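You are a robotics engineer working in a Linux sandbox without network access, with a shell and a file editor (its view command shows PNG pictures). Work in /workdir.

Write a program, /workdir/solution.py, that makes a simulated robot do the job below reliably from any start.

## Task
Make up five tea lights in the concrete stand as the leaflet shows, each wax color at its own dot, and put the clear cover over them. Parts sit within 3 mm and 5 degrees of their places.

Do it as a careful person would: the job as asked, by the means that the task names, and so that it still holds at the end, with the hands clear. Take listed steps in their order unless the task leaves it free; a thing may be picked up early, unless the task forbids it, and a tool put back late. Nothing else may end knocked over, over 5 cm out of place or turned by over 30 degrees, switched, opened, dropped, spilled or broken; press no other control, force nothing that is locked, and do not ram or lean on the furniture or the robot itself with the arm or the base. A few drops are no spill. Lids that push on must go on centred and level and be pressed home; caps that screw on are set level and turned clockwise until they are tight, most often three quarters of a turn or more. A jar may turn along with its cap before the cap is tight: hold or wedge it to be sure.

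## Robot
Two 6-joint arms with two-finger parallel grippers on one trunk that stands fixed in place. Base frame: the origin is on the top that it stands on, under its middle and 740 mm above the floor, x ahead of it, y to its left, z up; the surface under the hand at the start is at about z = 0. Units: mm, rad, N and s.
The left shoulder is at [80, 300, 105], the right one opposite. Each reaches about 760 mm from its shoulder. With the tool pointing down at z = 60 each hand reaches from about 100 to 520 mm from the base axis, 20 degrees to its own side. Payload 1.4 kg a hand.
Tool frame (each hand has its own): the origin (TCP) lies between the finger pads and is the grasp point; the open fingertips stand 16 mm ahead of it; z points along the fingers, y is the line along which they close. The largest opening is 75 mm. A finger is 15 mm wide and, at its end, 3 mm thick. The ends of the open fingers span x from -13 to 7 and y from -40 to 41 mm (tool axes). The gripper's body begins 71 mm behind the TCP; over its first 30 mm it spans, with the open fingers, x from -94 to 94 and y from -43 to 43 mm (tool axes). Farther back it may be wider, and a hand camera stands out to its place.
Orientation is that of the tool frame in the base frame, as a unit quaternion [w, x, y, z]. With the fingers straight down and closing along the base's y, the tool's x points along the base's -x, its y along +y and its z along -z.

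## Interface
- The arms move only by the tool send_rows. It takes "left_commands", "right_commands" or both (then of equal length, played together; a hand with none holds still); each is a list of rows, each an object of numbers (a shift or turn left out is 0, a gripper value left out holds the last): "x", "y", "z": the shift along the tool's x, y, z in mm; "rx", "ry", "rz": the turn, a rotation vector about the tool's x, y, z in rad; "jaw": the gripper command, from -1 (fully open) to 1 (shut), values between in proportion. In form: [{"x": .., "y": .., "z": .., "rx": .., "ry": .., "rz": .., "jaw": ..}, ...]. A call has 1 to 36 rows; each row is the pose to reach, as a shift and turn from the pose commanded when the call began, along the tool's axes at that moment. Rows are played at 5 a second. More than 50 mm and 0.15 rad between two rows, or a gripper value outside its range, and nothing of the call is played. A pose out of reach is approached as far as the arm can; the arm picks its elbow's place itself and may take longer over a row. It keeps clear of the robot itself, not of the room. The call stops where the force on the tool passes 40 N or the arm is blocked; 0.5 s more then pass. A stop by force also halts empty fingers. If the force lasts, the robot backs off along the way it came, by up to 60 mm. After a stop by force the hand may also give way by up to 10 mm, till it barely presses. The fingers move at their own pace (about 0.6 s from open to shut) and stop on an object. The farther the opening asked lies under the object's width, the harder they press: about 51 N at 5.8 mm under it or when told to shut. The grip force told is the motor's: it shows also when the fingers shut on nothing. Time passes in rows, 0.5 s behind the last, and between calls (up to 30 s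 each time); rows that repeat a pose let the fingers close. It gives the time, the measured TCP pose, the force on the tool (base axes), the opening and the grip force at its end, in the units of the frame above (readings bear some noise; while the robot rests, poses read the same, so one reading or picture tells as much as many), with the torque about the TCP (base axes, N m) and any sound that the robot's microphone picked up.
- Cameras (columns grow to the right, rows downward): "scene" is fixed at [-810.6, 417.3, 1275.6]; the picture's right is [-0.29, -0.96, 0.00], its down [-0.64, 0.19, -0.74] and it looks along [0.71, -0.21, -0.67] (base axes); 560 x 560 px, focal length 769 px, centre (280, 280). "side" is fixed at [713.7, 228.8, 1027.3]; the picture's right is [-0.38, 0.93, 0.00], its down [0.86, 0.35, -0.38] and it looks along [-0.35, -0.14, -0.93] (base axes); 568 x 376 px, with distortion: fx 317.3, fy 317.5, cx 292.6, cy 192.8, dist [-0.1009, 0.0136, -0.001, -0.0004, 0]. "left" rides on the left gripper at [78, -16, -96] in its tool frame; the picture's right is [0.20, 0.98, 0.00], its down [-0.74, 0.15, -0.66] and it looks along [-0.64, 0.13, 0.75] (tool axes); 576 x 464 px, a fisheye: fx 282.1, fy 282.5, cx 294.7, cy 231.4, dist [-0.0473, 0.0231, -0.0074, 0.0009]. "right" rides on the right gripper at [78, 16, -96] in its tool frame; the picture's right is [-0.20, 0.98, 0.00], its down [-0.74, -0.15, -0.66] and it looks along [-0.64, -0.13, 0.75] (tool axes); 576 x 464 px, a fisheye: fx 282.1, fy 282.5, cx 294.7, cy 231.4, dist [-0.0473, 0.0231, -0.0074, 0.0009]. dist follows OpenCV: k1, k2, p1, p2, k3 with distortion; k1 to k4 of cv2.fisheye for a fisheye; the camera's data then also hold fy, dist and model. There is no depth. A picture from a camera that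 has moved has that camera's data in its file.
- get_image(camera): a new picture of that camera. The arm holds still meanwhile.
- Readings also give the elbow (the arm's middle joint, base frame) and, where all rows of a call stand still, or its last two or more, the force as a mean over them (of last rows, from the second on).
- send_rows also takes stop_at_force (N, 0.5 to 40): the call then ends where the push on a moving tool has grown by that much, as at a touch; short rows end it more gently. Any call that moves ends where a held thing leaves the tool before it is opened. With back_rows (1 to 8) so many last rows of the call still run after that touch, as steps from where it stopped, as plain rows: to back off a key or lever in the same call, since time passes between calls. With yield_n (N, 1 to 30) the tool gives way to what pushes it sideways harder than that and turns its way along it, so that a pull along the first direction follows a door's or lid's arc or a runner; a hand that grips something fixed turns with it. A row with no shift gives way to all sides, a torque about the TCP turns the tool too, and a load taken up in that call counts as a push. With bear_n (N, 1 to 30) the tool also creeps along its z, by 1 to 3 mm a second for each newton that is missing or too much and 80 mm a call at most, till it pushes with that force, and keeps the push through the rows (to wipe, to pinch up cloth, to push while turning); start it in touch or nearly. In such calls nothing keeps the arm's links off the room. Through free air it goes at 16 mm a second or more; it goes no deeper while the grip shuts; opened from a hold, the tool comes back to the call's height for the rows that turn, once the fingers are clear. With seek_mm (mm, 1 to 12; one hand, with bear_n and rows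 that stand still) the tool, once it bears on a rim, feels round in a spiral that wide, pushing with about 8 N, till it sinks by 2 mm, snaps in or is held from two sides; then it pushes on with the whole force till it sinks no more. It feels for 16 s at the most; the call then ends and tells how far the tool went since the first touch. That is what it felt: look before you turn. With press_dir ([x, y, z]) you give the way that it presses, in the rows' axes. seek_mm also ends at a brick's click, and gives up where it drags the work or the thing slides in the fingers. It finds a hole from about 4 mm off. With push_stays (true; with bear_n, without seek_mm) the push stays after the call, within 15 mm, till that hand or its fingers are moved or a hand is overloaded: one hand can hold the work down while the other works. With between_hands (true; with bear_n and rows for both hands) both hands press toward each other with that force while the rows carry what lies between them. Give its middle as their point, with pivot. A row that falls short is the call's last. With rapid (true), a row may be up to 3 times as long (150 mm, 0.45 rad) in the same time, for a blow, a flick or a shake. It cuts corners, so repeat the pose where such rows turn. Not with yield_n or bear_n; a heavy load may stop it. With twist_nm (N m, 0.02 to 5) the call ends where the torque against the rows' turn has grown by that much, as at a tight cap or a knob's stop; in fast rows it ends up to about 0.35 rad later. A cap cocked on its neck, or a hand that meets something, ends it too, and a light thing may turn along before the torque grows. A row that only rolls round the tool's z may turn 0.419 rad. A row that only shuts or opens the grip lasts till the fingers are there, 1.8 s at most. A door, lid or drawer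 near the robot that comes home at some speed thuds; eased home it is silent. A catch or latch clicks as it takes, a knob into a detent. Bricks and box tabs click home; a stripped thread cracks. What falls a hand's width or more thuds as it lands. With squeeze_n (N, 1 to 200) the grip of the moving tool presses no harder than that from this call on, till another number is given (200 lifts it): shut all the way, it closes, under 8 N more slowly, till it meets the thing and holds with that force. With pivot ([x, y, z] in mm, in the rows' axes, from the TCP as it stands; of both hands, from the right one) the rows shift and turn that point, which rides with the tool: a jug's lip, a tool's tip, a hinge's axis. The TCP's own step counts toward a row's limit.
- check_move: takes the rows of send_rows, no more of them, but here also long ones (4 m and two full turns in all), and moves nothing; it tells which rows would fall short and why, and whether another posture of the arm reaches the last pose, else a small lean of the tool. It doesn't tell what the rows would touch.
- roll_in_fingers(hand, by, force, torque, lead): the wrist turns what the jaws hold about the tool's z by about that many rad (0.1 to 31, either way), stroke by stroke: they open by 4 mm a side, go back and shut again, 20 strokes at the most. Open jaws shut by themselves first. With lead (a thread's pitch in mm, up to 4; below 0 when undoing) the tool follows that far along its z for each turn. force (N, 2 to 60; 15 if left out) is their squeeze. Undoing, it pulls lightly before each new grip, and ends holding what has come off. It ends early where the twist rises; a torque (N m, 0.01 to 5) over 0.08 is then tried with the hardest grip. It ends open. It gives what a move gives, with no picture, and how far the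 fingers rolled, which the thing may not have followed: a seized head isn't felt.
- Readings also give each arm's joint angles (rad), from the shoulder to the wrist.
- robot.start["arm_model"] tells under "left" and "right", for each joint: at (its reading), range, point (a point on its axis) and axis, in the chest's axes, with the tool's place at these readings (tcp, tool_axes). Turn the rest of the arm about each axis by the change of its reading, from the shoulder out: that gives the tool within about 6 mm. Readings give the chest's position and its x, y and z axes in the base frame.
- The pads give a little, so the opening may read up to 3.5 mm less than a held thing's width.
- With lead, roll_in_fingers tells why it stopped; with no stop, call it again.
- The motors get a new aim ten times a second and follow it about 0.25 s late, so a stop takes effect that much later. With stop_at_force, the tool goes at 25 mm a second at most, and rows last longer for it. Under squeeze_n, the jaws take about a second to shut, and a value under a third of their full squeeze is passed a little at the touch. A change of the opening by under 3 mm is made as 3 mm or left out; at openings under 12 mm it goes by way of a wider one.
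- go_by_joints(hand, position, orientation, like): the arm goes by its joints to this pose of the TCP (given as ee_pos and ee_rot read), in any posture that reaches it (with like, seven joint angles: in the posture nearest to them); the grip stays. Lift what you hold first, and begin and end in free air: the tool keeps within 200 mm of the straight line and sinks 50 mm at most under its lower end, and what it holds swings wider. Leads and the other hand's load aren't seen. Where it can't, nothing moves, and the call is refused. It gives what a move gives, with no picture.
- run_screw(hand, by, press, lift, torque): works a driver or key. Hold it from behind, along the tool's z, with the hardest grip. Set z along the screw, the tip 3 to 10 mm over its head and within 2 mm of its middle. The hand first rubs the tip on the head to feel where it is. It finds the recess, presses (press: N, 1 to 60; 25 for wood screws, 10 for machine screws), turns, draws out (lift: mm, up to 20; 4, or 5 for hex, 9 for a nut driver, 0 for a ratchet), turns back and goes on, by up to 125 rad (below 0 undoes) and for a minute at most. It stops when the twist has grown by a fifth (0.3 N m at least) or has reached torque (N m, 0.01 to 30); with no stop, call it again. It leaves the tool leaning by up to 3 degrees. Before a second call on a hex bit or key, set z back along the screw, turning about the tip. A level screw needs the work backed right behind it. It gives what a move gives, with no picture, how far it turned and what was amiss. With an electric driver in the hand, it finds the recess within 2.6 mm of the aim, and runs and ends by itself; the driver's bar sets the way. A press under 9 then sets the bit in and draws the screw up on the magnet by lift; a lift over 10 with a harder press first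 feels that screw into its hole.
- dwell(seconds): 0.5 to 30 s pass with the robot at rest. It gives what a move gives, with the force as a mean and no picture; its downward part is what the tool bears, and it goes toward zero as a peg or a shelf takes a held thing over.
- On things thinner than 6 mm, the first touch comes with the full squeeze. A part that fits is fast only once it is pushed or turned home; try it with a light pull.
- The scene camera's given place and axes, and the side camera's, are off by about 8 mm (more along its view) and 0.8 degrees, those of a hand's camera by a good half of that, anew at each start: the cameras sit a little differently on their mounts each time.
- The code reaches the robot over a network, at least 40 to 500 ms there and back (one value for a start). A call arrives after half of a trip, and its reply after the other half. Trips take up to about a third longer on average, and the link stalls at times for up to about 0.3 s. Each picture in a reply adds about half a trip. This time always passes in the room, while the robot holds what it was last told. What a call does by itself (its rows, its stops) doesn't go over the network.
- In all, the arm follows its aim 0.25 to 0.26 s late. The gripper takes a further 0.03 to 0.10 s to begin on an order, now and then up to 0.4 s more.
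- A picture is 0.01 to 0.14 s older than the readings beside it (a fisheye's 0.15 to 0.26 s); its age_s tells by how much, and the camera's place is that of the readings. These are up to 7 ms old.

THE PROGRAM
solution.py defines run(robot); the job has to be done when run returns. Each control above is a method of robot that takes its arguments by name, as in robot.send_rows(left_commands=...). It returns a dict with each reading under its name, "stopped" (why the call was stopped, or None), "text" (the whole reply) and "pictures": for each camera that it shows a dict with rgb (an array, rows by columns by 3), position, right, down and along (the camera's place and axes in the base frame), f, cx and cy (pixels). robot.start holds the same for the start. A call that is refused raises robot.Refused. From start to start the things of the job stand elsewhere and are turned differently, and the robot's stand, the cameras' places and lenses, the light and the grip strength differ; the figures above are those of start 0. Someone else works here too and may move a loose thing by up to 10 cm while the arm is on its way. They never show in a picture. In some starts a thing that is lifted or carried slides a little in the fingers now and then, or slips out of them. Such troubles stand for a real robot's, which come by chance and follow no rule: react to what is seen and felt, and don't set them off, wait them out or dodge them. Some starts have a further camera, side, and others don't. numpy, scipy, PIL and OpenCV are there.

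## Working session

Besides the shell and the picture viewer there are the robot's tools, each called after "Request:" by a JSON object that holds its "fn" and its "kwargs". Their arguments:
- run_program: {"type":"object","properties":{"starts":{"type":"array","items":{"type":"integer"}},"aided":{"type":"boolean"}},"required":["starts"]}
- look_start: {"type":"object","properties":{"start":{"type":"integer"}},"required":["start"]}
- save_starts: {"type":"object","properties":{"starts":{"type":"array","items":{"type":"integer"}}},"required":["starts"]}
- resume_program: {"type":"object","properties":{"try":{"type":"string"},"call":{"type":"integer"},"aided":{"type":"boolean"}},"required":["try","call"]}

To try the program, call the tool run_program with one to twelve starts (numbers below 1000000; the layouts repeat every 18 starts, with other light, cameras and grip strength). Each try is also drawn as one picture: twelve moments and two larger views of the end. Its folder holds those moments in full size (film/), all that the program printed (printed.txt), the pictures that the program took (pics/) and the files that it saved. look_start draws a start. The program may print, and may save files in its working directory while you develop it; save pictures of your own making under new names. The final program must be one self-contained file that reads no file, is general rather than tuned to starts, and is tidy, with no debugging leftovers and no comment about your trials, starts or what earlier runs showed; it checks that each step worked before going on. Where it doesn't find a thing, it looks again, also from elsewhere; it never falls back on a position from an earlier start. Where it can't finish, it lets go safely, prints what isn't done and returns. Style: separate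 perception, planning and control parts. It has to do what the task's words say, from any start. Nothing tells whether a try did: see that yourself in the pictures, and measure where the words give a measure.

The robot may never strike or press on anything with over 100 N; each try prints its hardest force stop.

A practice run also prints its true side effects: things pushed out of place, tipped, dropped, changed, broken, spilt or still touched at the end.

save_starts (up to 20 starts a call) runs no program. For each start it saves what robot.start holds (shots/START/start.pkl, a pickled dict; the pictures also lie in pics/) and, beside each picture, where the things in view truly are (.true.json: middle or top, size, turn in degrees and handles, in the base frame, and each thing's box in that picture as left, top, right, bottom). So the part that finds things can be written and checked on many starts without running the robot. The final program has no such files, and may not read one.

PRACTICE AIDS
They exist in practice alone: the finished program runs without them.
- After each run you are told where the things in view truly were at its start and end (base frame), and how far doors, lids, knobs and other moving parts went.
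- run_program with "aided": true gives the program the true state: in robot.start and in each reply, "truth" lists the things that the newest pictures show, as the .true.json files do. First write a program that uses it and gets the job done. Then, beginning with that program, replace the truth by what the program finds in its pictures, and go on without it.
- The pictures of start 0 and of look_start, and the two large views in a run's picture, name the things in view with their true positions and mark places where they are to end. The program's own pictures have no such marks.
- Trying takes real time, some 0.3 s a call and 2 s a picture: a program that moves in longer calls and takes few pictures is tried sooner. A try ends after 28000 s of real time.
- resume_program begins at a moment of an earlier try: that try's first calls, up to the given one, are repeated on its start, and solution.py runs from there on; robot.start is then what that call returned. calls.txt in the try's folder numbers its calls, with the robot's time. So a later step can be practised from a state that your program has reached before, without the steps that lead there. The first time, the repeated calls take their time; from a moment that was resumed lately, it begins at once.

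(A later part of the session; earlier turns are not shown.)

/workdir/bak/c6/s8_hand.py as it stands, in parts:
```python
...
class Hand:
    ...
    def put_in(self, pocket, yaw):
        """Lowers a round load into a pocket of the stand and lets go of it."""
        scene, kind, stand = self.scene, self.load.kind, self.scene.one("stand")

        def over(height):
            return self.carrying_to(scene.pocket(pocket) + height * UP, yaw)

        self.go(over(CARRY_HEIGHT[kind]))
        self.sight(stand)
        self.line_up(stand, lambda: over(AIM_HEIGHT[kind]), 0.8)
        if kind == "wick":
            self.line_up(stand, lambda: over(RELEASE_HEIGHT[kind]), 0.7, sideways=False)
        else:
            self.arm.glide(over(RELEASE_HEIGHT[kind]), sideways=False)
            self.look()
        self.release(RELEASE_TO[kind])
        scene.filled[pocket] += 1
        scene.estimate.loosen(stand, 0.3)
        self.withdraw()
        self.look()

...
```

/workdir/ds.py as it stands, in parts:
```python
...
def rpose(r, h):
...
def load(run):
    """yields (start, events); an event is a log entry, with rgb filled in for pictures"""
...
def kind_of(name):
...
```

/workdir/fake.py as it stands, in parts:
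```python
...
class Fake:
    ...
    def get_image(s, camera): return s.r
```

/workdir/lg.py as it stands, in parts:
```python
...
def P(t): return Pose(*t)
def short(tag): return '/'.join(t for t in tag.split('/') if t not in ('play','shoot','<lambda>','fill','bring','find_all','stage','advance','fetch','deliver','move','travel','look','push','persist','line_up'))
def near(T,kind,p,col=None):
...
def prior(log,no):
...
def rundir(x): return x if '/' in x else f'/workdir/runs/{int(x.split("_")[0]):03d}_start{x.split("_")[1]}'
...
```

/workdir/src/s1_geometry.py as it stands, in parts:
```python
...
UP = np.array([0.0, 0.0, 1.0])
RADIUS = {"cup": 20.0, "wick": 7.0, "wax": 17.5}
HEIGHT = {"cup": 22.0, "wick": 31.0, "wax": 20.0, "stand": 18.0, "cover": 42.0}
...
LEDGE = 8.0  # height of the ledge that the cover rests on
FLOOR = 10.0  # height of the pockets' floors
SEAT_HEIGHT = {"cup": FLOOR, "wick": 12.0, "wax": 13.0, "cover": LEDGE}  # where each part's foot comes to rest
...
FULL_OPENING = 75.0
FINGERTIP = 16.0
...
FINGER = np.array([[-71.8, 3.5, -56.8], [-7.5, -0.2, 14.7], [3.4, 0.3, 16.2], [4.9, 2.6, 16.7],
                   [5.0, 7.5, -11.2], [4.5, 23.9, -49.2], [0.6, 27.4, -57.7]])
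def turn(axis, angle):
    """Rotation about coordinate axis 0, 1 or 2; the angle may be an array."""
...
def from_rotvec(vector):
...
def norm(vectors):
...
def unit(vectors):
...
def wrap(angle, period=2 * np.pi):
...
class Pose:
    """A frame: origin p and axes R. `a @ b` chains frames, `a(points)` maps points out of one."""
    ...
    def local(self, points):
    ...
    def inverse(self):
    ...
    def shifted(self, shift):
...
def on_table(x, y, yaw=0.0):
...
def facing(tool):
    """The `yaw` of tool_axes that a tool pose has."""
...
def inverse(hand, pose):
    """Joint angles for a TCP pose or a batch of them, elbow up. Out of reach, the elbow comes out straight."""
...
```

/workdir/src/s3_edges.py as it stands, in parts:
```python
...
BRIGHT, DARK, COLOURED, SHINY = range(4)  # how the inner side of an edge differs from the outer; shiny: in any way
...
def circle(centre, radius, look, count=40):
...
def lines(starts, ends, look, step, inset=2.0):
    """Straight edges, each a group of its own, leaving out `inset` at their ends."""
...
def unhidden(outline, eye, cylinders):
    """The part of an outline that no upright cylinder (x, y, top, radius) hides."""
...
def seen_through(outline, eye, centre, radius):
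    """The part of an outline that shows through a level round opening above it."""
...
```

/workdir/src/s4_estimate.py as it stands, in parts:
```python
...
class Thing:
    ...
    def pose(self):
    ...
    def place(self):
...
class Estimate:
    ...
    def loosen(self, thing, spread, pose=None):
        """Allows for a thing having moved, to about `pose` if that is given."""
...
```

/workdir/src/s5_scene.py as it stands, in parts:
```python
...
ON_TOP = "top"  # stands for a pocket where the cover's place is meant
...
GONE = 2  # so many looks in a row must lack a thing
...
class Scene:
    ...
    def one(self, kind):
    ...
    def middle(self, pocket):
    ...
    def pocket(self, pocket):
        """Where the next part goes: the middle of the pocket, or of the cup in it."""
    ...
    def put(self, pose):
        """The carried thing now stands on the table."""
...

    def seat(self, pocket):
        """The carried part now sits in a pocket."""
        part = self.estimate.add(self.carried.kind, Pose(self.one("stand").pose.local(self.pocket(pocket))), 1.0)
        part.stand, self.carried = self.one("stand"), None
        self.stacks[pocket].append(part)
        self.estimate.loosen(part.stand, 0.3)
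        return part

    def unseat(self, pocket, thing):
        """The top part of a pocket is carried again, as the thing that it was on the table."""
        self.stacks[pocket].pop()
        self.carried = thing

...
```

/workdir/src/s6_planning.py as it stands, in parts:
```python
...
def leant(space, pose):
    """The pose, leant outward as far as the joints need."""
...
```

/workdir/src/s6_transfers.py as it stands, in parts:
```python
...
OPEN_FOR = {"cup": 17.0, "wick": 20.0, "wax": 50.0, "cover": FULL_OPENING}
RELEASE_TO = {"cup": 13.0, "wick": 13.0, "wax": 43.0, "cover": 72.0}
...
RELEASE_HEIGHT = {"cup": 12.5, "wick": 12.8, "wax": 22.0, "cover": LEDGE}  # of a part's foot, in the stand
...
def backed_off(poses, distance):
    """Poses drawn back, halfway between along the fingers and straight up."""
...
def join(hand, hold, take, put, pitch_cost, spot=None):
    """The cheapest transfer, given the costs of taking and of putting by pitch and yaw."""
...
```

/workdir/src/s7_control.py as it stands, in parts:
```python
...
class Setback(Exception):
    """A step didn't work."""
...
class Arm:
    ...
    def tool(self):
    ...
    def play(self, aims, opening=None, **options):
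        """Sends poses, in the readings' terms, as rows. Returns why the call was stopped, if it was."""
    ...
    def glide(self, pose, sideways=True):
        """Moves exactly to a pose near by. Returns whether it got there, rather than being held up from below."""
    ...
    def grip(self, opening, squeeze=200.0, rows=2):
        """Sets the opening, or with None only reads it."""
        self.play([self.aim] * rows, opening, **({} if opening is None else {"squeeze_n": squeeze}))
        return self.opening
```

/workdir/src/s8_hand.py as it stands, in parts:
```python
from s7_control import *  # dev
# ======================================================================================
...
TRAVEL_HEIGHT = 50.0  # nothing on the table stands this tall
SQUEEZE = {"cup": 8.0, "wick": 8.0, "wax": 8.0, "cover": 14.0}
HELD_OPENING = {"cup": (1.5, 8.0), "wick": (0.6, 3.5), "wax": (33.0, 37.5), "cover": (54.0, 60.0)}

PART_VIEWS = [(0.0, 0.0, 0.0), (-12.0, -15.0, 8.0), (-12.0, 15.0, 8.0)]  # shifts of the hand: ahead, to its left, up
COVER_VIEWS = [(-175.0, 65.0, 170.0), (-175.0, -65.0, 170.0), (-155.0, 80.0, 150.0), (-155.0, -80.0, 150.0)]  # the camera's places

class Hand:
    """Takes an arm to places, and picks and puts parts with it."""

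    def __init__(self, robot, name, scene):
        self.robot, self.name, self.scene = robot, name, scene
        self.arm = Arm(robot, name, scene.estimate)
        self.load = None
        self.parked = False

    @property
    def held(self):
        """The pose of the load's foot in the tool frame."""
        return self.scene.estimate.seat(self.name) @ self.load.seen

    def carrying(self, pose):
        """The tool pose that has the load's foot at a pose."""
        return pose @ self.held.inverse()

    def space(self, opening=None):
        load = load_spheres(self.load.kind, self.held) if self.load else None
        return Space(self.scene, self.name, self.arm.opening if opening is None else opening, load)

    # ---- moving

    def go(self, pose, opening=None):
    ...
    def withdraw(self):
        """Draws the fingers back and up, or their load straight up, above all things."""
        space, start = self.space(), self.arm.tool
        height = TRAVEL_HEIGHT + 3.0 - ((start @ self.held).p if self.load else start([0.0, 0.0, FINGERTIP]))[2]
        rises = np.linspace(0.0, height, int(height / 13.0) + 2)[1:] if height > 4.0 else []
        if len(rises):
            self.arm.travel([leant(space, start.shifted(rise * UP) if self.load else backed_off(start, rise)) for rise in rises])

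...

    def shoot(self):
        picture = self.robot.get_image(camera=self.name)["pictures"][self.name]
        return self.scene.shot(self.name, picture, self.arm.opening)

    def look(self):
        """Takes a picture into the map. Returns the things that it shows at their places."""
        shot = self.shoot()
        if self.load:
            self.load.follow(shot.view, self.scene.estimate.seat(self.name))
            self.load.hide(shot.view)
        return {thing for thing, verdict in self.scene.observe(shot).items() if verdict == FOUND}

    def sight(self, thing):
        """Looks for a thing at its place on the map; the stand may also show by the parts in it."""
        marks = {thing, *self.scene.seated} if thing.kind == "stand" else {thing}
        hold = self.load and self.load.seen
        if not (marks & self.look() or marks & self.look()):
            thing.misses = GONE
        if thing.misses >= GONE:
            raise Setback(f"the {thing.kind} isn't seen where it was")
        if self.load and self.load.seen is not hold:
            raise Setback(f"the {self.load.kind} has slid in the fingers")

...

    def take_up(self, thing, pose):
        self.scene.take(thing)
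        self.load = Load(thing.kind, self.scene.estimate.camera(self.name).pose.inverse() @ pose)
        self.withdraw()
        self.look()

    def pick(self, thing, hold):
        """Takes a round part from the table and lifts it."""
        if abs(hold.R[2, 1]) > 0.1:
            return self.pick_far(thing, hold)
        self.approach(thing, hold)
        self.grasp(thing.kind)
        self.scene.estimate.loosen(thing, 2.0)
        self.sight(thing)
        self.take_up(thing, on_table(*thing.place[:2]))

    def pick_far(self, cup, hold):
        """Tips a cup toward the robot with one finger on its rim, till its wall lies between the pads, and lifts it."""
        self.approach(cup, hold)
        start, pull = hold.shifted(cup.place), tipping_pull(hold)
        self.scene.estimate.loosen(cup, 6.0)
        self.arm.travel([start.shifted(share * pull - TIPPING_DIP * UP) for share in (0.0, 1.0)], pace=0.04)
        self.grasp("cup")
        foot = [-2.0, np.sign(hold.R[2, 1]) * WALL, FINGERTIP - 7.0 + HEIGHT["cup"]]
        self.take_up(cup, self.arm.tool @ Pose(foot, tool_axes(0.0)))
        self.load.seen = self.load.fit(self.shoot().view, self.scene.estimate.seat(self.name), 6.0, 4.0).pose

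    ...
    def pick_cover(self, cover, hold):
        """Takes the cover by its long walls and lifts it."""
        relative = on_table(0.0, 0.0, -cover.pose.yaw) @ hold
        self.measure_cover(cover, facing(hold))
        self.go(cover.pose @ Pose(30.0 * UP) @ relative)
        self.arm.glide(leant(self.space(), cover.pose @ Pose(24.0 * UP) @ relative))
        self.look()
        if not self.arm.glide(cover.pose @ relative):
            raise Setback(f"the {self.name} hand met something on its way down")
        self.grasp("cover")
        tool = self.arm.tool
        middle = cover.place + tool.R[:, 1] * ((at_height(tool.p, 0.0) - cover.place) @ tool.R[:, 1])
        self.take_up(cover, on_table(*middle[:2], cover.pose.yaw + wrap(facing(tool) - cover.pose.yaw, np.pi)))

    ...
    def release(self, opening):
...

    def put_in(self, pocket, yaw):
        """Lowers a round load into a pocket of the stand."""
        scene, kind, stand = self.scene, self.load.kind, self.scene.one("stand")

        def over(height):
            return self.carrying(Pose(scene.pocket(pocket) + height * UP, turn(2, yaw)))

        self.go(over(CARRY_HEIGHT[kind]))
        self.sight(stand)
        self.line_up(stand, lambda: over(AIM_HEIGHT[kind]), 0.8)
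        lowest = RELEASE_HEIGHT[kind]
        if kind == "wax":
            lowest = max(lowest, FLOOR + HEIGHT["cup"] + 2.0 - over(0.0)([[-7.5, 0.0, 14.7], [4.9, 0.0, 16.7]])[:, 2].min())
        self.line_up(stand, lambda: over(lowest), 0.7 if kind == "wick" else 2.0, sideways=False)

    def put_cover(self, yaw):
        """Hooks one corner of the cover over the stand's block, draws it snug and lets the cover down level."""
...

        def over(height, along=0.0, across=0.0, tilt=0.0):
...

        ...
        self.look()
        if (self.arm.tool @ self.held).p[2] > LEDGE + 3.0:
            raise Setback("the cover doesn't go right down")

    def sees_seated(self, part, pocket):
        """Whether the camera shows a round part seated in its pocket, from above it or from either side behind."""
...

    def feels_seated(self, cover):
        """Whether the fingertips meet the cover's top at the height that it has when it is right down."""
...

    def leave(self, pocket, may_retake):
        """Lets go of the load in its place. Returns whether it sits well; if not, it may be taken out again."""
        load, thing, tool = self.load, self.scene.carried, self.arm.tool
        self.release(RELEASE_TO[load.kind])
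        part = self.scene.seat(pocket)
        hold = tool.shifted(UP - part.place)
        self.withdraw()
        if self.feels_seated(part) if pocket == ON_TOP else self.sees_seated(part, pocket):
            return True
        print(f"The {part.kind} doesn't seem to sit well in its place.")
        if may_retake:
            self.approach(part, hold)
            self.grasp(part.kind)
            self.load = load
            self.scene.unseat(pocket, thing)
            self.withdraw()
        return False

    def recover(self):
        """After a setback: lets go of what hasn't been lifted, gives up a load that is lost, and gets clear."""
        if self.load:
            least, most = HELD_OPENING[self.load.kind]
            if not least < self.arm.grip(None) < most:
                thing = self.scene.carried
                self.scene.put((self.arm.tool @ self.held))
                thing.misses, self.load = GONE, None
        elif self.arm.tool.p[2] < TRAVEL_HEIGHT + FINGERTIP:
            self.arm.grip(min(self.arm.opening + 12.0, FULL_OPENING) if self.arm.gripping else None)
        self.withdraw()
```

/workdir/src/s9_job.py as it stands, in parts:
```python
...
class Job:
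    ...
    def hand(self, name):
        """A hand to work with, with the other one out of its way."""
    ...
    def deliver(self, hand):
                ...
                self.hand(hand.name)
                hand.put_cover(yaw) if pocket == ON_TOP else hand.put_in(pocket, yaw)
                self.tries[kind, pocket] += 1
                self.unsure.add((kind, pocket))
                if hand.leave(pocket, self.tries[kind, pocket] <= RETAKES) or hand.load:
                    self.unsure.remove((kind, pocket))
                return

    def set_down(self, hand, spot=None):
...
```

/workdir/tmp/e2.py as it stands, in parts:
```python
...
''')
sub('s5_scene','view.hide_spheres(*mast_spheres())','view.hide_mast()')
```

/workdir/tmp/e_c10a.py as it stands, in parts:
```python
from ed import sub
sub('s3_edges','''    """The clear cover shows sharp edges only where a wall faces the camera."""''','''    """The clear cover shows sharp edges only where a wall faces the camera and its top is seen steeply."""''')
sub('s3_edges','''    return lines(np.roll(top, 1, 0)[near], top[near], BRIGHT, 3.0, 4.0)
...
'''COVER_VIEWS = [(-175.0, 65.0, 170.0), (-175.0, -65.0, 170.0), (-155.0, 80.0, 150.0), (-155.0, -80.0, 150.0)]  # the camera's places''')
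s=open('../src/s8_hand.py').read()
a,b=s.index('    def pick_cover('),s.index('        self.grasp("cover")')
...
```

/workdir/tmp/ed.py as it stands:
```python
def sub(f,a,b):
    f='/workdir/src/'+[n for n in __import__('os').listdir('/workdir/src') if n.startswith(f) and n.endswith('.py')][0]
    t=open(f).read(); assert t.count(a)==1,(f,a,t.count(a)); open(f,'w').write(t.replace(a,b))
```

```bash
cd /workdir/tmp; cat > e3.py <<'E'
from ed import sub
sub('s3_edges','''    if kind == "wick":
        disc = unhidden(circle(0.6 * UP, 7.1, SHINY if seated else BRIGHT, 24), eye, [(0.0, 0.0, HEIGHT[kind], 2.0)])
        return seen_through(disc, eye, 20.0 * UP, RADIUS["cup"] - 2.0) if seated else disc
''','''    if kind == "wick":
        disc = unhidden(circle(0.6 * UP, 7.1, SHINY if seated else BRIGHT, 24), eye, [(0.0, 0.0, HEIGHT[kind], 2.0)])
        if not seated:
            return disc
        side = unit(np.cross(UP, eye))
        whole = disc + lines([3.0 * UP + side, 30.0 * UP - side], [30.0 * UP + side, 3.0 * UP - side], SHINY, 1.5, 0.0)
        in_cup = whole.points[:, 2] < 20.0
        return seen_through(whole[in_cup], eye, 20.0 * UP, RADIUS["cup"] - 2.0) + whole[~in_cup]
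''')
sub('s5_scene','''        if kind == "wick":
            known = thing and (thing.stand or thing.hits > 1.0 and norm(found.pose.p - thing.place) < 4.0)
''','''        if kind == "wick" and thing and thing.stand:
            return found.support > 0.58
        if kind == "wick":
            known = thing and thing.hits > 1.0 and norm(found.pose.p - thing.place) < 4.0
''')
sub('s5_scene','''    def unseat(self, pocket, thing):
        """The top part of a pocket is carried again, as the thing that it was on the table."""
''','''    def unseat(self, pocket, thing):
        """The top part of a pocket is out of it again, and counts as the carried thing that it was before."""
''')
sub('s5_scene','''    def seat(self, pocket):''','''    def lose(self, pose):
        """The carried thing has fallen from a pose, and has to be looked for."""
        self.carried.misses = GONE
        self.put(pose)

    def seat(self, pocket):''')

sub('s8_hand','''    def carrying(self, pose):''','''    @property
    def holding(self):
        """Whether the fingers are as far apart as the load keeps them."""
        least, most = HELD_OPENING[self.load.kind]
        return least < self.arm.opening < most

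    def carrying(self, pose):''')
sub('s8_hand','''    def shoot(self):
        picture = self.robot.get_image(camera=self.name)["pictures"][self.name]
        return''','''    def shoot(self):
        """Takes a picture, and another after a rest if the arm has moved since it was last read."""
        for _ in range(3):
            picture = self.robot.get_image(camera=self.name)["pictures"][self.name]
            if norm((self.arm.reading @ self.scene.estimate.mounts[self.name]).p - picture["position"]) < 2.6:
                break
            print("swinging")  # dev
            self.arm.grip(None, rows=4)
        return''')
s=open('../src/s8_hand.py').read()
a=s.index('    def sight('); b=s.index('    def take_up(')
s=s[:a]+'''    def sight(self, thing, trust=False):
        """Looks for a thing at its place; the stand may also show by the parts in it. With `trust`, a poor view will do."""
        marks = {thing, *(part for part in self.scene.seated if not part.faint)} if thing.kind == "stand" else {thing}
        hold = self.load and self.load.seen
        if self.load and not self.holding:
            raise Setback(f"the {self.load.kind} has slipped out of the fingers")
        if not (marks & self.look() or marks & self.look() or trust):
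            thing.misses = GONE
        if thing.misses >= GONE:
            raise Setback(f"the {thing.kind} isn't seen where it was")
        if self.load and self.load.seen is not hold:
            raise Setback(f"the {self.load.kind} has slid in the fingers")

    def line_up(self, thing, goal, within, sideways=True):
        """Corrects the hand till its camera shows it at goal(), a pose that goes by the thing."""
        for attempt in range(5):
            if not self.arm.glide(leant(self.space(), goal()), sideways or attempt > 0):
                raise Setback(f"the {self.name} hand met something on its way down")
            self.sight(thing, trust=thing.kind != "stand")
            if norm((self.arm.tool.p - goal().p) * [1.0, 1.0, 0.6]) < within * (1.0 + 0.2 * attempt):
                return

    # ---- picking

    def approach(self, thing, hold):
        """Brings the open fingers round a part on the table, or in the stand."""
        mark = thing.stand or thing
        tips = hold([0.0, 0.0, FINGERTIP])[2] - abs(hold.R[2, 1]) * OPEN_FOR[thing.kind] / 2

        def above(distance):
            return backed_off(hold.shifted(thing.place), distance)

        self.go(above(TRAVEL_HEIGHT - tips), OPEN_FOR[thing.kind])
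        self.sight(mark, trust=len(thing.tried) > 2)
        self.line_up(mark, lambda: above(HEIGHT[thing.kind] + 5.0 - tips), 2.0)
        self.line_up(mark, lambda: above(0.0), 1.2, sideways=False)

    def grasp(self, thing):
        least, most = HELD_OPENING[thing.kind]
        if not least < self.arm.grip(0.0, SQUEEZE[thing.kind], rows=6) < most:
            thing.misses = GONE
            raise Setback(f"the fingers didn't close on the {thing.kind}")

'''+s[b:]
s=s.replace('self.grasp(thing.kind)','self.grasp(thing)').replace('self.grasp("cup")','self.grasp(cup)').replace('self.grasp("cover")','self.grasp(cover)')
s=s.replace('''        self.scene.estimate.loosen(thing, 2.0)
        self.sight(thing)
''','''        self.scene.estimate.loosen(thing, 2.0)
        self.sight(thing, trust=True)
''')
open('../src/s8_hand.py','w').write(s)
E
python3 e3.py; cd ..; python3 lg.py 21_101 376 392 | cut -c1-150; python3 lg.py 21_102 220 236 | cut -c1-250
```

```text
376 l find/survey/hand/park/go 29 [ 399.   208.4 -274.8] tcp [186.6 457.4 169.9] p7 op 74.5 g 0.1 F [1.0, 0.8, 0.3] 
377 r find/survey/go 18 [-384.9  115.6   77.4] tcp [609.7 -57.5 132.4] p42 op 74.5 g 0.0 F [-1.3, -1.1, -0.7] 
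378    PIC find/survey
379 r pick/approach/go 14 [-70.5 -54.3  72.4] tcp [ 667.3 -119.    61.9] p48 op 19.9 g 0.0 F [-17.1, -2.9, -2.7] 
380    PIC pick/approach/sight
381 r pick/approach/glide 13 [ 5.8 -0.7 12.5] tcp [ 673.2 -116.8   46.1] p48 op 19.9 g 0.0 F [1.6, 0.2, -0.1] 
382    PIC pick/approach/sight
383 r pick/approach/glide 13 [-1.6  1.8  0.3] tcp [ 673.3 -117.    45.4] p48 op 19.9 g 0.1 F [1.9, 0.4, 1.2] 
384    PIC pick/approach/sight
385 r pick/approach/glide 13 [ 5.7 -1.  13.6] tcp [ 678.7 -114.5   35.1] p48 op 19.9 g 0.0 F [-2.8, -1.6, -0.2] 
386    PIC pick/approach/sight
387 r pick/approach/glide 13 [-0.1  0.   0.2] tcp [ 679.3 -114.6   29.5] p48 op 19.9 g 0.1 F [-14.7, -3.2, -2.3] 
388    PIC pick/approach/sight
389    PIC pick/approach/sight
390 r recover/grip 2 [0. 0. 0.] tcp [ 679.  -114.4   30. ] p48 op 19.9 g 0.1 F [-1.6, -0.3, -1.2] 
391 r recover/withdraw 6 [-11.8   0.5 -30. ] tcp [ 667.1 -118.1   55.7] p48 op 19.9 g 0.0 F [3.5, 2.2, -1.6] 
392 r find/survey/go 12 [-22.2 -39.2 -75.8] tcp [ 648.4 -175.5  125.8] p41 op 74.9 g 0.0 F [3.4, 0.2, 0.5] 
220 l pick/grasp/grip 6 [0. 0. 0.] tcp [175.7 124.2  39.9] p3 op 1.6 g 7.0 F [-0.4, -0.7, 1.0] 
221    PIC pick/sight
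222 l pick/take_up/withdraw 8 [  1.8   1.2 -53.3] tcp [175.8 123.5  91.7] p3 op 1.6 g 8.6 F [-1.0, 1.6, -1.1] 
223    PIC pick/take_up
224 l put_in/go 11 [-11.4 191.6  13.6] tcp [335.8 225.8  83.1] p2 op 1.6 g 8.4 F [-2.3, 0.7, -0.5] 
225    PIC put_in/sight
226 l put_in/glide 13 [-1.1 -0.8 18.3] tcp [338.2 226.1  63.9] p3 op 1.6 g 8.8 F [-0.7, -0.2, 0.7] 
227    PIC put_in/sight
228 l put_in/glide 13 [0.6 0.3 0.1] tcp [336.8 225.7  64.7] p3 op 0.0 g 0.1 F [-0.4, -0.6, 0.3] stopped in row 6 (left hand): the held thing left the tool; the commanded pose is now the measured one
229 l recover/grip 2 [0. 0. 0.] tcp [336.8 225.7  64.7] p3 op 0.0 g 0.0 F [0.4, -0.7, 1.0] 
230 l recover/withdraw 4 [ 0.1 -0.4 -4.3] tcp [335.7 226.   67.2] p4 op 0.0 g 0.2 F [-0.8, -0.4, -1.0] 
231 l find/survey/go 10 [ 67.4 -87.7 -45.2] tcp [246.2 164.  115. ] p7 op 74.9 g 0.0 F [1.4, -1.5, 0.8] 
232    PIC find/survey
233 l find/survey/go 18 [-39.8 111.1 -17.8] tcp [367.6 160.7 124.3] p5 op 74.9 g 0.0 F [-0.9, 0.6, -0.2] 
234    PIC find/survey
235 l find/survey/hand/park/go 22 [-49.6 346.3 -76.8] tcp [185.5 457.4 169.8] p7 op 74.9 g 0.1 F [1.0, 1.3, 1.0] 
236 r find/survey/go 22 [-90.9 430.6  51.2] tcp [321.  148.6 140.4] p29 op 74.9 g 0.1 F [-1.5, -3.7, -2.2] 
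```

```bash
cd /workdir/tmp; cat > e4.py <<'E'
from ed import sub
sub('s8_hand','''        if self.load and not self.holding:
            raise Setback(f"the {self.load.kind} has slipped out of the fingers")
        if not (marks''','''        if not (marks''')
sub('s8_hand','''        shot = self.shoot()
        if self.load:
''','''        if self.load and not self.holds(self.load.kind):
            raise Setback(f"the {self.load.kind} isn't in the fingers")
        shot = self.shoot()
        if self.load:
''')
sub('s8_hand','''    @property
    def holding(self):
        """Whether the fingers are as far apart as the load keeps them."""
        least, most = HELD_OPENING[self.load.kind]
        return least < self.arm.opening < most
''','''    @property
    def foot(self):
        """The pose of the load's foot."""
        return self.arm.tool @ self.held

    def holds(self, kind):
        """Whether the fingers are as far apart as a part of a kind keeps them."""
        least, most = HELD_OPENING[kind]
        return least < self.arm.opening < most
''')
sub('s8_hand','''    def grasp(self, thing):
        least, most = HELD_OPENING[thing.kind]
        if not least < self.arm.grip(0.0, SQUEEZE[thing.kind], rows=6) < most:
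''','''    def close_on(self, kind):
        """Shuts the fingers on a part. Returns whether they hold it; if not, they open again."""
        self.arm.grip(0.0, SQUEEZE[kind], rows=6)
        if not self.holds(kind):
            self.arm.grip(OPEN_FOR[kind])
        return self.holds(kind)

    def grasp(self, thing):
        if not self.close_on(thing.kind):
''')
sub('s8_hand','((start @ self.held).p if self.load','(self.foot.p if self.load')
sub('s8_hand','''        lowest = RELEASE_HEIGHT[kind]
        if kind == "wax":
            lowest = max(lowest, FLOOR + HEIGHT["cup"] + 2.0 - over(0.0)([[-7.5, 0.0, 14.7], [4.9, 0.0, 16.7]])[:, 2].min())
        self.line_up(stand, lambda: over(lowest), 0.7''','''        self.line_up(stand, lambda: over(self.lowest()), 0.7''')
sub('s8_hand','''    def put_in(self, pocket, yaw):''','''    def lowest(self):
        """How low the load's foot is taken in the stand. Fingers round a wax blank don't fit into its cup."""
        kind, tips = self.load.kind, self.arm.tool(FINGER)[:, 2].min() - self.foot.p[2]
        return max(RELEASE_HEIGHT[kind], FLOOR + HEIGHT["cup"] + 2.0 - tips if kind == "wax" else 0.0)

    def put_in(self, pocket, yaw):''')
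sub('s8_hand','if (self.arm.tool @ self.held).p[2] > LEDGE + 3.0:','if self.foot.p[2] > LEDGE + 3.0:')
s=open('../src/s8_hand.py').read()
a=s.index('    def sees_seated('); b=s.index('    def feels_seated(')
s=s[:a]+'''    def dropped_into(self, pocket):
        """Whether the load has left the fingers right over a pocket."""
        self.arm.grip(None)
        over = self.scene.one("stand") and norm((self.foot.p - self.scene.middle(pocket))[:2]) < 12.0
        return over and not self.holds(self.load.kind)

    def sees_seated(self, part, pocket):
        """Whether the camera shows a round part seated in its pocket, from above it or from either side behind."""
        start = self.arm.tool
        for shift in PART_VIEWS:
            if any(shift):
                with suppress(Setback):
                    self.go(start.shifted(turn(2, facing(start)) @ shift), FULL_OPENING)
                    self.arm.glide(self.arm.tool)
            seen = part in self.look() and self.scene.one("stand")
            if seen and norm((part.place - self.scene.middle(pocket))[:2]) < OFF_CENTRE[part.kind]:
                return True
        return False

'''+s[b:]
a=s.index('    def leave(')
s=s[:a]+'''    def leave(self, pocket, may_retake):
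        """Lets go of the load in its place. Returns whether it sits well; if not, it may be taken out again."""
        load, thing = self.load, self.scene.carried
        hold = self.arm.tool.shifted((self.lowest() + 1.0 - SEAT_HEIGHT[load.kind]) * UP - self.foot.p)
        self.release(RELEASE_TO[load.kind])
        part = self.scene.seat(pocket)
        self.withdraw()
        if self.feels_seated(part) if pocket == ON_TOP else self.sees_seated(part, pocket):
            return True
        print(f"The {part.kind} doesn't seem to sit well in its place.")
        if may_retake:
            self.approach(part, hold)
            if self.close_on(part.kind) or part.misses >= GONE:
                self.load = load
                self.scene.unseat(pocket, thing)
            self.withdraw()
        return False

    def recover(self):
        """After a setback: lets go of what hasn't been lifted, gives up a load that is lost, and gets clear."""
        self.arm.grip(None)
        if self.load and not self.holds(self.load.kind):
            self.scene.lose(self.foot)
            self.load = None
        elif not self.load and self.arm.gripping:
            self.arm.grip(min(self.arm.opening + 12.0, FULL_OPENING))
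        self.withdraw()
'''
s=s.replace('''
PART_VIEWS =''','''OFF_CENTRE = {"cup": 2.8, "wick": 5.0, "wax": 2.8}  # the most in a pocket; a wick is still drawn home by its wax

PART_VIEWS =''')
open('../src/s8_hand.py','w').write(s)
sub('s9_job','''                hand.put_cover(yaw) if pocket == ON_TOP else hand.put_in(pocket, yaw)
''','''                try:
                    hand.put_cover(yaw) if pocket == ON_TOP else hand.put_in(pocket, yaw)
                except Setback:
                    if not hand.dropped_into(pocket):
                        raise
                    print(f"The {kind} has slipped out over its place.")
''')
sub('s7_control','''        self.play([self.aim] * rows, opening, **({} if opening is None else {"squeeze_n": squeeze}))
        return self.opening
''','''        self.play([self.aim] * rows, opening, **({} if opening is None else {"squeeze_n": squeeze}))
''')
E
python3 e4.py; cd ..; python3 lg.py 21_91 425 470 | cut -c1-150 | grep -v PIC; head -12 runs/021_start91/printed.txt
```

```text
425 r recover/grip 2 [0. 0. 0.] tcp [382.8 -77.5  57.6] p3 op 1.4 g 6.9 F [2.4, 1.9, 3.3] 
426 r recover/withdraw 6 [  2.4   1.4 -40. ] tcp [382.  -77.6  90.3] p3 op 1.4 g 6.5 F [-1.0, -1.2, -0.7] 
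427 r put_in/go 5 [-0.6 -0.6 11.3] tcp [381.7 -79.4  80.2] p3 op 1.4 g 7.2 F [-6.7, -6.6, -2.5] 
429 r put_in/glide 13 [-0.9 -0.4 17.8] tcp [382.2 -77.5  64.3] p3 op 1.4 g 7.6 F [-1.7, -0.8, -0.4] 
431 r put_in/glide 13 [-0.5 -0.7  0.3] tcp [382.8 -78.6  63.9] p3 op 1.4 g 7.6 F [-1.1, -0.4, 0.7] 
433 r put_in/glide 13 [-0.6  0.  -0.1] tcp [383.4 -77.1  64.8] p3 op 1.4 g 7.5 F [1.2, 0.0, 0.0] 
435 r put_in/glide 13 [-0.6 -0.5 11.3] tcp [383.5 -78.2  57.4] p3 op 1.2 g 6.1 F [0.7, 1.5, 1.9] 
437 r put_in/glide 13 [-0.3  0.   0.4] tcp [383.1 -78.9  57.2] p3 op 1.2 g 6.9 F [-2.6, -1.7, 0.1] 
439 r put_in/glide 13 [-0.  -0.5  1.1] tcp [382.4 -78.5  56.5] p3 op 1.2 g 6.3 F [-2.1, -2.8, 0.0] 
441 r put_in/glide 13 [-0.9  0.2  0.9] tcp [382.2 -78.4  55.9] p3 op 1.2 g 5.4 F [-4.6, -4.4, 0.1] 
443 r put_in/glide 13 [-0.5 -0.2  0.7] tcp [383.4 -79.8  55.8] p3 op 1.2 g 6.3 F [-2.9, -1.9, 1.8] 
445 r leave/release/grip 2 [0. 0. 0.] tcp [383.9 -76.4  54. ] p3 op 13.0 g 0.1 F [0.3, -0.2, 1.3] 
446 r leave/withdraw 5 [ -0.4  -0.6 -15.6] tcp [386.  -74.8  63.6] p2 op 13.0 g 0.1 F [-1.9, -0.7, -0.3] 
448 r leave/sees_seated/go 4 [ 10.9 -16.1  -2.8] tcp [399.4 -84.1  69.8] p2 op 74.5 g 0.1 F [-2.4, -1.1, -0.6] 
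449 r leave/sees_seated/glide 13 [-4.3  0.6  1.7] tcp [400.9 -82.4  65.4] p1 op 74.5 g 0.1 F [1.3, 1.1, -0.3] 
451 r leave/sees_seated/go 5 [ 4.8 29.6 -4.3] tcp [370.5 -85.3  69.5] p2 op 74.5 g 0.1 F [1.7, 1.9, 0.1] 
452 r leave/sees_seated/glide 13 [ 0.  -0.4  2.1] tcp [370.2 -84.   68.3] p2 op 74.5 g 0.1 F [-0.5, 0.8, 0.1] 
454 r leave/approach/go 4 [-11.  -11.1 -10.2] tcp [382.6 -74.8  80.5] p3 op 19.7 g 0.1 F [-7.7, -6.7, -2.4] 
456 r leave/approach/glide 13 [-0.4  0.2 14. ] tcp [383.4 -74.3  65.5] p3 op 19.7 g 0.0 F [-1.6, -1.4, -0.7] 
458 r leave/approach/glide 13 [ 0.  -0.4  8.1] tcp [382.2 -74.5  55.9] p3 op 19.7 g 0.1 F [1.2, 2.1, 0.1] 
460 r leave/grasp/grip 6 [0. 0. 0.] tcp [382.3 -75.2  56.2] p3 op 0.6 g 58.0 F [-0.2, -0.8, -0.5] 
461 r recover/grip 2 [0. 0. 0.] tcp [382.3 -75.1  56.2] p3 op 12.5 g 0.1 F [0.3, -0.2, -0.9] 
462 r recover/withdraw 4 [  0.2   0.8 -12.2] tcp [382.6 -74.4  67.1] p3 op 12.5 g 0.1 F [-0.9, 0.0, -0.5] 
463 r pick/approach/go 14 [-114.3  156.7   -0.4] tcp [237.2  54.5  67.5] p3 op 49.6 g 0.1 F [3.7, 7.3, 1.8] 
465 r pick/approach/glide 13 [-1.6 -0.7 24.6] tcp [236.   54.9  39.9] p3 op 49.6 g 0.1 F [0.9, 0.5, -0.4] 
467 r pick/approach/glide 13 [-0.2 -0.3 11.1] tcp [234.9  53.7  29.1] p3 op 49.6 g 0.1 F [1.5, 2.5, -0.1] 
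469 r pick/grasp/grip 6 [0. 0. 0.] tcp [234.8  53.   28.7] p3 op 35.4 g 10.4 F [0.1, -1.6, 0.1] 
#164 Setback: the cup has slid in the fingers.
#290 Setback: the wick has slid in the fingers.
#311 The wick doesn't seem to sit well in its place.
#403 Setback: the stand isn't seen where it was.
#424 Setback: the right hand met something on its way down.
#453 The wick doesn't seem to sit well in its place.
#460 Setback: the fingers didn't close on the wick.
#602 felt 50.1
#603 Not confirmed: the wick at place 4 of the stand.
#603 [603 calls 1235s cpu 74s 596MB vm]
```

```bash
cd /workdir; cat > tmp/q7.py <<'E'
import sys; sys.path.insert(0,'/workdir')
from lg import *
s,log=load(rundir(sys.argv[1])); a,b=map(int,sys.argv[2:4]); at=np.array([*map(float,sys.argv[4:6]),0])
for e in log[a-1:b]:
    B=e['after']
    if e['name']!='get_image': continue
    T=e['reply']['truth']; st=near(T,'stand',at); c=near(T,'cup',at); w=near(T,sys.argv[6] if len(sys.argv)>6 else 'wick',at)
    S=[x for x in B['things'] if x[0]=='stand'][0]; C=min((P(x[1]).p for x in B['seated'] if x[0]=='cup'),key=lambda p:norm((p-at)[:2]))
    h,=e['reply']['pictures']
    print(e['no'],h[0],short(e['tag'])[-12:],'stand',S[2][:2].round(1),round(np.degrees(S[2][2]),1),st and (st['centre'][:2],st['yaw']),'cup',C[:2].round(1),c and (c['centre'],c['tilt']),'load',B['load'] and (P(B['cam'][h])@P(B['load'][1])).p.round(1),w and (w['centre'],w['tilt']))
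E
python3 tmp/q7.py 21_91 398 453 385 -75
```

```text
398 r pick/sight stand [317. -52.] -0.3 ([281.0, -68.0], 175.0) cup [364.6 -51.9] ([381.0, -74.0, 27.0], 22) load [125.  -24.7  -0. ] ([328.0, -73.0, 28.0], 0)
400 r pick/take_up stand [317. -52.] -0.3 ([281.0, -68.0], 175.0) cup [364.6 -51.9] ([381.0, -74.0, 27.0], 22) load [124.8 -25.2  50.1] ([328.0, -73.0, 28.0], 0)
402 r put_in/sight stand [317. -52.] -0.3 ([281.0, -68.0], 175.0) cup [364.6 -51.9] ([381.0, -74.0, 27.0], 22) load [412.  -51.8  43.1] ([405.0, -52.0, 59.0], 0)
403 r put_in/sight stand [317. -52.] -0.3 ([281.0, -68.0], 175.0) cup [364.6 -51.9] ([381.0, -74.0, 27.0], 22) load [412.  -51.8  43.1] ([405.0, -52.0, 59.0], 0)
408 l find/survey stand [317. -52.] -0.3 ([281.0, -68.0], 175.0) cup [364.6 -51.9] ([381.0, -74.0, 27.0], 22) load [286.2 -87.6 109.3] ([328.0, -73.0, 28.0], 0)
410 l find/survey stand [317. -52.] -0.3 ([281.0, -68.0], 175.0) cup [364.6 -51.9] ([381.0, -74.0, 27.0], 22) load [226.   -3.7  87.8] ([328.0, -73.0, 28.0], 0)
412 l find/survey stand [317. -52.] -0.3 ([281.0, -68.0], 175.0) cup [364.6 -51.9] ([381.0, -74.0, 27.0], 22) load [228.3  -6.8  90.5] ([328.0, -73.0, 28.0], 0)
415 r find/survey stand [286.9 -67.6] -5.0 ([281.0, -68.0], 175.0) cup [382.9 -76. ] ([381.0, -74.0, 27.0], 22) load [336.9 -96.8  85.8] ([328.0, -73.0, 28.0], 0)
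417 r put_in/sight stand [286.9 -67.7] -5.1 ([281.0, -68.0], 175.0) cup [383. -76.] ([381.0, -74.0, 27.0], 22) load [382.2 -74.8  41.7] ([376.0, -76.0, 57.0], 0)
419 r put_in/sight stand [286.9 -67.7] -5.1 ([281.0, -68.0], 175.0) cup [383.1 -75.9] ([381.0, -74.0, 27.0], 22) load [383.1 -77.   23.8] ([377.0, -78.0, 39.0], 0)
421 r put_in/sight stand [286.9 -67.7] -5.1 ([281.0, -68.0], 175.0) cup [383.2 -75.9] ([381.0, -74.0, 27.0], 22) load [382.5 -74.6  23. ] ([376.0, -75.0, 38.0], 0)
423 r put_in/sight stand [286.9 -67.6] -5.1 ([281.0, -68.0], 175.0) cup [383.3 -75.8] ([381.0, -74.0, 27.0], 22) load [383.6 -75.3  24. ] ([377.0, -76.0, 40.0], 0)
428 r put_in/sight stand [287.  -67.7] -5.1 ([281.0, -68.0], 175.0) cup [383.3 -75.8] ([380.0, -74.0, 27.0], 21) load [381.9 -77.6  39.9] ([376.0, -78.0, 56.0], 2)
430 r put_in/sight stand [287.  -67.7] -5.1 ([281.0, -68.0], 175.0) cup [383.4 -75.7] ([380.0, -74.0, 27.0], 21) load [382.3 -76.2  24.4] ([376.0, -76.0, 40.0], 2)
432 r put_in/sight stand [287.  -67.6] -5.0 ([281.0, -68.0], 175.0) cup [383.4 -75.7] ([380.0, -74.0, 27.0], 21) load [383.1 -77.1  23.8] ([377.0, -77.0, 39.0], 3)
434 r put_in/sight stand [286.9 -67.7] -5.0 ([281.0, -68.0], 175.0) cup [383.4 -75.6] ([380.0, -74.0, 27.0], 21) load [383.4 -75.2  24.6] ([377.0, -75.0, 40.0], 3)
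436 r put_in/sight stand [286.9 -67.7] -5.0 ([281.0, -68.0], 175.0) cup [383.4 -75.6] ([380.0, -74.0, 27.0], 21) load [383.7 -76.8  17.3] ([378.0, -76.0, 34.0], 7)
438 r put_in/sight stand [286.9 -67.6] -5.0 ([281.0, -68.0], 175.0) cup [383.5 -75.7] ([380.0, -74.0, 27.0], 21) load [383.1 -77.   17.1] ([377.0, -76.0, 34.0], 8)
440 r put_in/sight stand [286.9 -67.6] -5.0 ([281.0, -68.0], 175.0) cup [383.5 -75.7] ([380.0, -74.0, 27.0], 21) load [382.9 -77.4  16.6] ([377.0, -77.0, 33.0], 9)
442 r put_in/sight stand [286.9 -67.6] -5.0 ([281.0, -68.0], 175.0) cup [383.5 -75.7] ([380.0, -74.0, 27.0], 21) load [382.5 -77.3  15.9] ([377.0, -77.0, 33.0], 10)
444 r put_in/sight stand [286.9 -67.7] -5.0 ([281.0, -68.0], 175.0) cup [383.5 -75.8] ([380.0, -74.0, 27.0], 21) load [382.7 -77.7  15.8] ([377.0, -77.0, 33.0], 10)
447 r /sees_seated stand [287.  -67.6] -5.0 ([281.0, -68.0], 175.0) cup [383.6 -75.7] ([380.0, -74.0, 27.0], 21) load None ([375.0, -77.0, 32.0], 14)
450 r /sees_seated stand [287.  -67.6] -5.0 ([281.0, -68.0], 175.0) cup [383.6 -75.6] ([380.0, -74.0, 27.0], 21) load None ([375.0, -77.0, 32.0], 14)
453 r /sees_seated stand [286.9 -67.6] -5.0 ([281.0, -68.0], 175.0) cup [383.6 -75.7] ([380.0, -74.0, 27.0], 21) load None ([375.0, -77.0, 32.0], 14)
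```

```bash
cd /workdir; cat > tmp/ck.py <<'E'
"""history of cocked cups and stand moves"""
import sys; sys.path.insert(0,'/workdir')
from lg import *
for run in sorted(sum((glob.glob(f'/workdir/runs/{int(a):03d}_*') for a in sys.argv[1:]),[])):
    s,log=load(run); hist={}; last=None; out=[]
    for e in log:
        T=e['reply'].get('truth',[]); st=near(T,'stand',np.zeros(3))
        if not st: continue
        S=on_table(*st['centre'][:2],np.radians(st['yaw']))
        if last is not None and norm(S([120,0,0])-last([120,0,0]))+norm(S([-120,0,0])-last([-120,0,0]))>5: out.append(f"#{e['no']} STAND {(S.p-last.p)[:2].round()} {np.degrees(wrap(S.yaw-last.yaw)):.0f}"); last=S
        last=last or S
        for t in T:
            if kind_of(t['name'])!='cup' or not 16<t['centre'][2]<31: continue
            l=S.local(t['centre']); k=int(round(l[0]/48))
            if abs(l[1])>20 or abs(k)>2 or 'put_in' in e['tag'] and k not in hist: continue
            c=t['tilt']>5
            if hist.get(k,False)!=c: out.append(f"#{e['no']} cup{k} tilt {t['tilt']} {short(e['tag'])[-14:]}")
            hist[k]=c
    if out: print(run[-12:].split('/')[-1],' | '.join(out))
E
python3 tmp/ck.py 17 20 21 | cut -c1-600
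```

```text
017_start60 #82 cup-2 tilt 18 hand/park/go
017_start65 #189 cup-1 tilt 12 hand/park/go
020_start81 #367 cup1 tilt 6 n/put_in/glide | #369 cup1 tilt 4 n/put_in/glide | #371 cup1 tilt 8 n/put_in/glide | #373 cup1 tilt 0 e/release/grip
020_start88 #122 cup0 tilt 7 recover/grip | #132 cup0 tilt 3 n/put_in/glide
021_start101 #144 cup0 tilt 13 e/release/grip | #206 cup0 tilt 5 put_in/glide
021_start104 #134 cup0 tilt 10 e/release/grip | #135 cup0 tilt 0 leave/withdraw
021_start90 #153 STAND [-5.  3.] 1 | #412 STAND [0. 3.] 2 | #412 cup-2 tilt 12 put_in/go | #414 cup-2 tilt 0 cover/withdraw | #485 cup-2 tilt 20 put_in/glide | #647 cup-2 tilt 0 leave/withdraw
021_start91 #383 STAND [-30. -15.] -5 | #383 cup-2 tilt 22 wn/put_down/go | #560 cup-2 tilt 0 put_in/glide
```

```bash
cd /workdir; python3 lg.py 21_91 378 386 | cut -c1-150; python3 lg.py 21_90 148 156 | cut -c1-150; python3 lg.py 21_101 138 150 | cut -c1-150; cat > tmp/q8.py <<'E'
import sys; sys.path.insert(0,'/workdir')
from lg import *
def rowpose(r): return Pose([r[k] for k in 'xyz'],from_rotvec([r[k] for k in('rx','ry','rz')]))
s,log=load(rundir(sys.argv[1])); no=int(sys.argv[2]); e=log[no-1]; h='left' if 'left_commands' in e['args'] else 'right'
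B=prior(log,no); T=P(B['tool'][h]); rd=rpose([x for x in log[:no-1] if x['name']=='send_rows' and h+'_commands' in x['args']][-1]['reply'],h)
held=T.inverse()@P(B['cam'][h])@P(B['load'][1]) if B['load'] else Pose()
for r in e['args'][h+'_commands']: print((T@rowpose(r)).p.round(),(T@rowpose(r)@held).p.round(),inverse(h,rd@rowpose(r)).round(2))
E
python3 tmp/q8.py 21_91 383
```

```text
378    PIC pick/approach/sight
379 l pick/grasp/grip 6 [0. 0. 0.] tcp [615.   37.7  35.1] p39 op 1.4 g 7.6 F [1.7, -1.7, 0.2] 
380    PIC pick/sight
381 l pick/take_up/withdraw 8 [-33.2  -1.5 -43.2] tcp [616.5  37.   91. ] p41 op 1.4 g 7.6 F [1.5, -0.5, 0.0] 
382    PIC pick/take_up
383 l set_down/put_down/go 26 [ 335.5 -257.8 -253. ] tcp [123.2 -17.   86.6] p40 op 1.7 g 8.7 F [1.2, 0.8, -0.6] 
384    PIC set_down/put_down
385 l set_down/put_down/glide 15 [25.4  0.9 33.4] tcp [122.7 -15.7  41.2] p39 op 1.7 g 8.6 F [-1.1, 0.9, 0.6] 
386 l set_down/put_down/glide 13 [ 2.5 -0.3  5.2] tcp [122.8 -17.2  36.3] p40 op 1.7 g 8.4 F [-0.2, -1.4, 0.3] 
148    PIC pick/approach/sight
149 r pick/grasp/grip 6 [0. 0. 0.] tcp [ 674.6 -125.4   25.3] p43 op 4.6 g 8.7 F [-1.8, -0.5, 0.1] 
150    PIC pick/sight
151 r pick/take_up/withdraw 8 [-35.9  -2.2 -40.3] tcp [ 674.4 -126.1   77.5] p46 op 4.6 g 9.3 F [0.6, 0.0, 0.1] 
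152    PIC pick/take_up
153 r set_down/put_down/go 28 [ 351.4  185.9 -359.1] tcp [140.  -43.7  76.1] p43 op 4.2 g 6.3 F [0.9, 0.5, 0.5] 
154    PIC set_down/put_down
155 r set_down/put_down/glide 15 [27.8  0.8 30.8] tcp [138.9 -43.7  32.8] p35 op 4.2 g 6.3 F [0.4, 0.6, 0.4] 
156 r set_down/put_down/glide 13 [4.1 0.  6. ] tcp [138.7 -44.9  25.4] p35 op 4.2 g 7.2 F [-0.7, -1.3, -0.1] 
138 r put_in/glide 13 [-3.2  0.  18.3] tcp [382.3 -76.7  54.1] p3 op 2.7 g 5.8 F [1.4, 1.7, 0.8] 
139    PIC put_in/sight
140 r put_in/glide 13 [0.7 0.3 1.9] tcp [381.5 -76.3  52.2] p3 op 2.7 g 5.6 F [5.8, 3.6, 0.9] 
141    PIC put_in/sight
142 r put_in/glide 13 [-0.8  0.5 10.3] tcp [382.4 -76.8  43.6] p3 op 2.7 g 5.9 F [1.3, 0.9, 0.0] 
143    PIC put_in/sight
144 r leave/release/grip 2 [0. 0. 0.] tcp [382.5 -77.   43.8] p3 op 12.9 g 0.1 F [0.3, 0.3, -0.6] 
145 r leave/withdraw 5 [  1.4  -0.3 -26.9] tcp [382.9 -76.9  65.2] p3 op 12.9 g 0.0 F [-0.7, -0.6, -0.3] 
146    PIC leave/sees_seated
147 r leave/sees_seated/go 4 [ 13.1 -14.7  -3. ] tcp [365.9 -85.8  70.5] p3 op 74.9 g 0.1 F [2.3, 0.9, -0.1] 
148 r leave/sees_seated/glide 13 [-0.4 -0.2  2.8] tcp [365.1 -85.3  69.2] p3 op 74.9 g 0.1 F [-1.7, -1.2, -1.5] 
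149    PIC leave/sees_seated
150 r leave/sees_seated/go 5 [-0.9 29.6 -4.3] tcp [379.  -60.3  75.2] p3 op 74.9 g 0.1 F [-2.2, -1.7, -0.3] 
[595.  18.  93.] [604.  14.  58.] [-0.47  0.95  0.7   0.81  0.03 -0.01]
[572.   2.  91.] [580.  -2.  56.] [-0.51  0.85  0.87  0.74  0.03 -0.01]
[548. -13.  90.] [557. -17.  55.] [-0.55  0.78  1.    0.68  0.03 -0.02]
[524. -26.  88.] [532. -31.  53.] [-0.59  0.71  1.12  0.63  0.03 -0.02]
[500. -38.  87.] [508. -43.  52.] [-0.64  0.65  1.22  0.59  0.02 -0.02]
[476. -48.  85.] [483. -53.  50.] [-0.68  0.59  1.31  0.56  0.02 -0.03]
[451. -57.  84.] [458. -62.  49.] [-0.72  0.53  1.4   0.53  0.02 -0.03]
[427. -64.  83.] [434. -69.  48.] [-0.76  0.48  1.48  0.51  0.02 -0.03]
[403. -70.  81.] [409. -75.  46.] [-0.81  0.43  1.56  0.48  0.01 -0.04]
[379. -74.  80.] [385. -80.  45.] [-0.85  0.38  1.63  0.47  0.01 -0.04]
[355. -77.  79.] [361. -83.  44.] [-0.89  0.33  1.69  0.45  0.01 -0.04]
[331. -79.  77.] [337. -85.  42.] [-0.93  0.28  1.76  0.44  0.01 -0.05]
[308. -79.  76.] [313. -85.  41.] [-0.98  0.23  1.82  0.42  0.   -0.05]
[285. -78.  75.] [290. -84.  40.] [-1.02  0.18  1.88  0.42  0.   -0.05]
[263. -75.  74.] [268. -82.  39.] [-1.06  0.13  1.94  0.41 -0.   -0.06]
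[242. -72.  73.] [246. -78.  38.] [-1.11  0.08  1.99  0.41 -0.   -0.06]
[221. -67.  72.] [225. -74.  37.] [-1.15  0.03  2.04  0.4  -0.01 -0.07]
[201. -61.  71.] [205. -68.  36.] [-1.19 -0.02  2.09  0.41 -0.01 -0.07]
[181. -54.  70.] [185. -61.  35.] [-1.23 -0.07  2.14  0.41 -0.01 -0.07]
[163. -47.  69.] [166. -53.  34.] [-1.28 -0.12  2.19  0.42 -0.02 -0.08]
[145. -38.  68.] [148. -44.  33.] [-1.32 -0.17  2.23  0.43 -0.02 -0.08]
[128. -28.  68.] [131. -34.  32.] [-1.36 -0.23  2.27  0.44 -0.02 -0.09]
[129. -28.  64.] [131. -34.  29.] [-1.36 -0.22  2.28  0.43 -0.02 -0.09]
[129. -28.  63.] [132. -34.  27.] [-1.36 -0.22  2.29  0.42 -0.02 -0.09]
[129. -28.  62.] [132. -34.  26.] [-1.36 -0.22  2.29  0.42 -0.02 -0.09]
[129. -28.  62.] [132. -34.  26.] [-1.36 -0.22  2.29  0.42 -0.02 -0.09]
```

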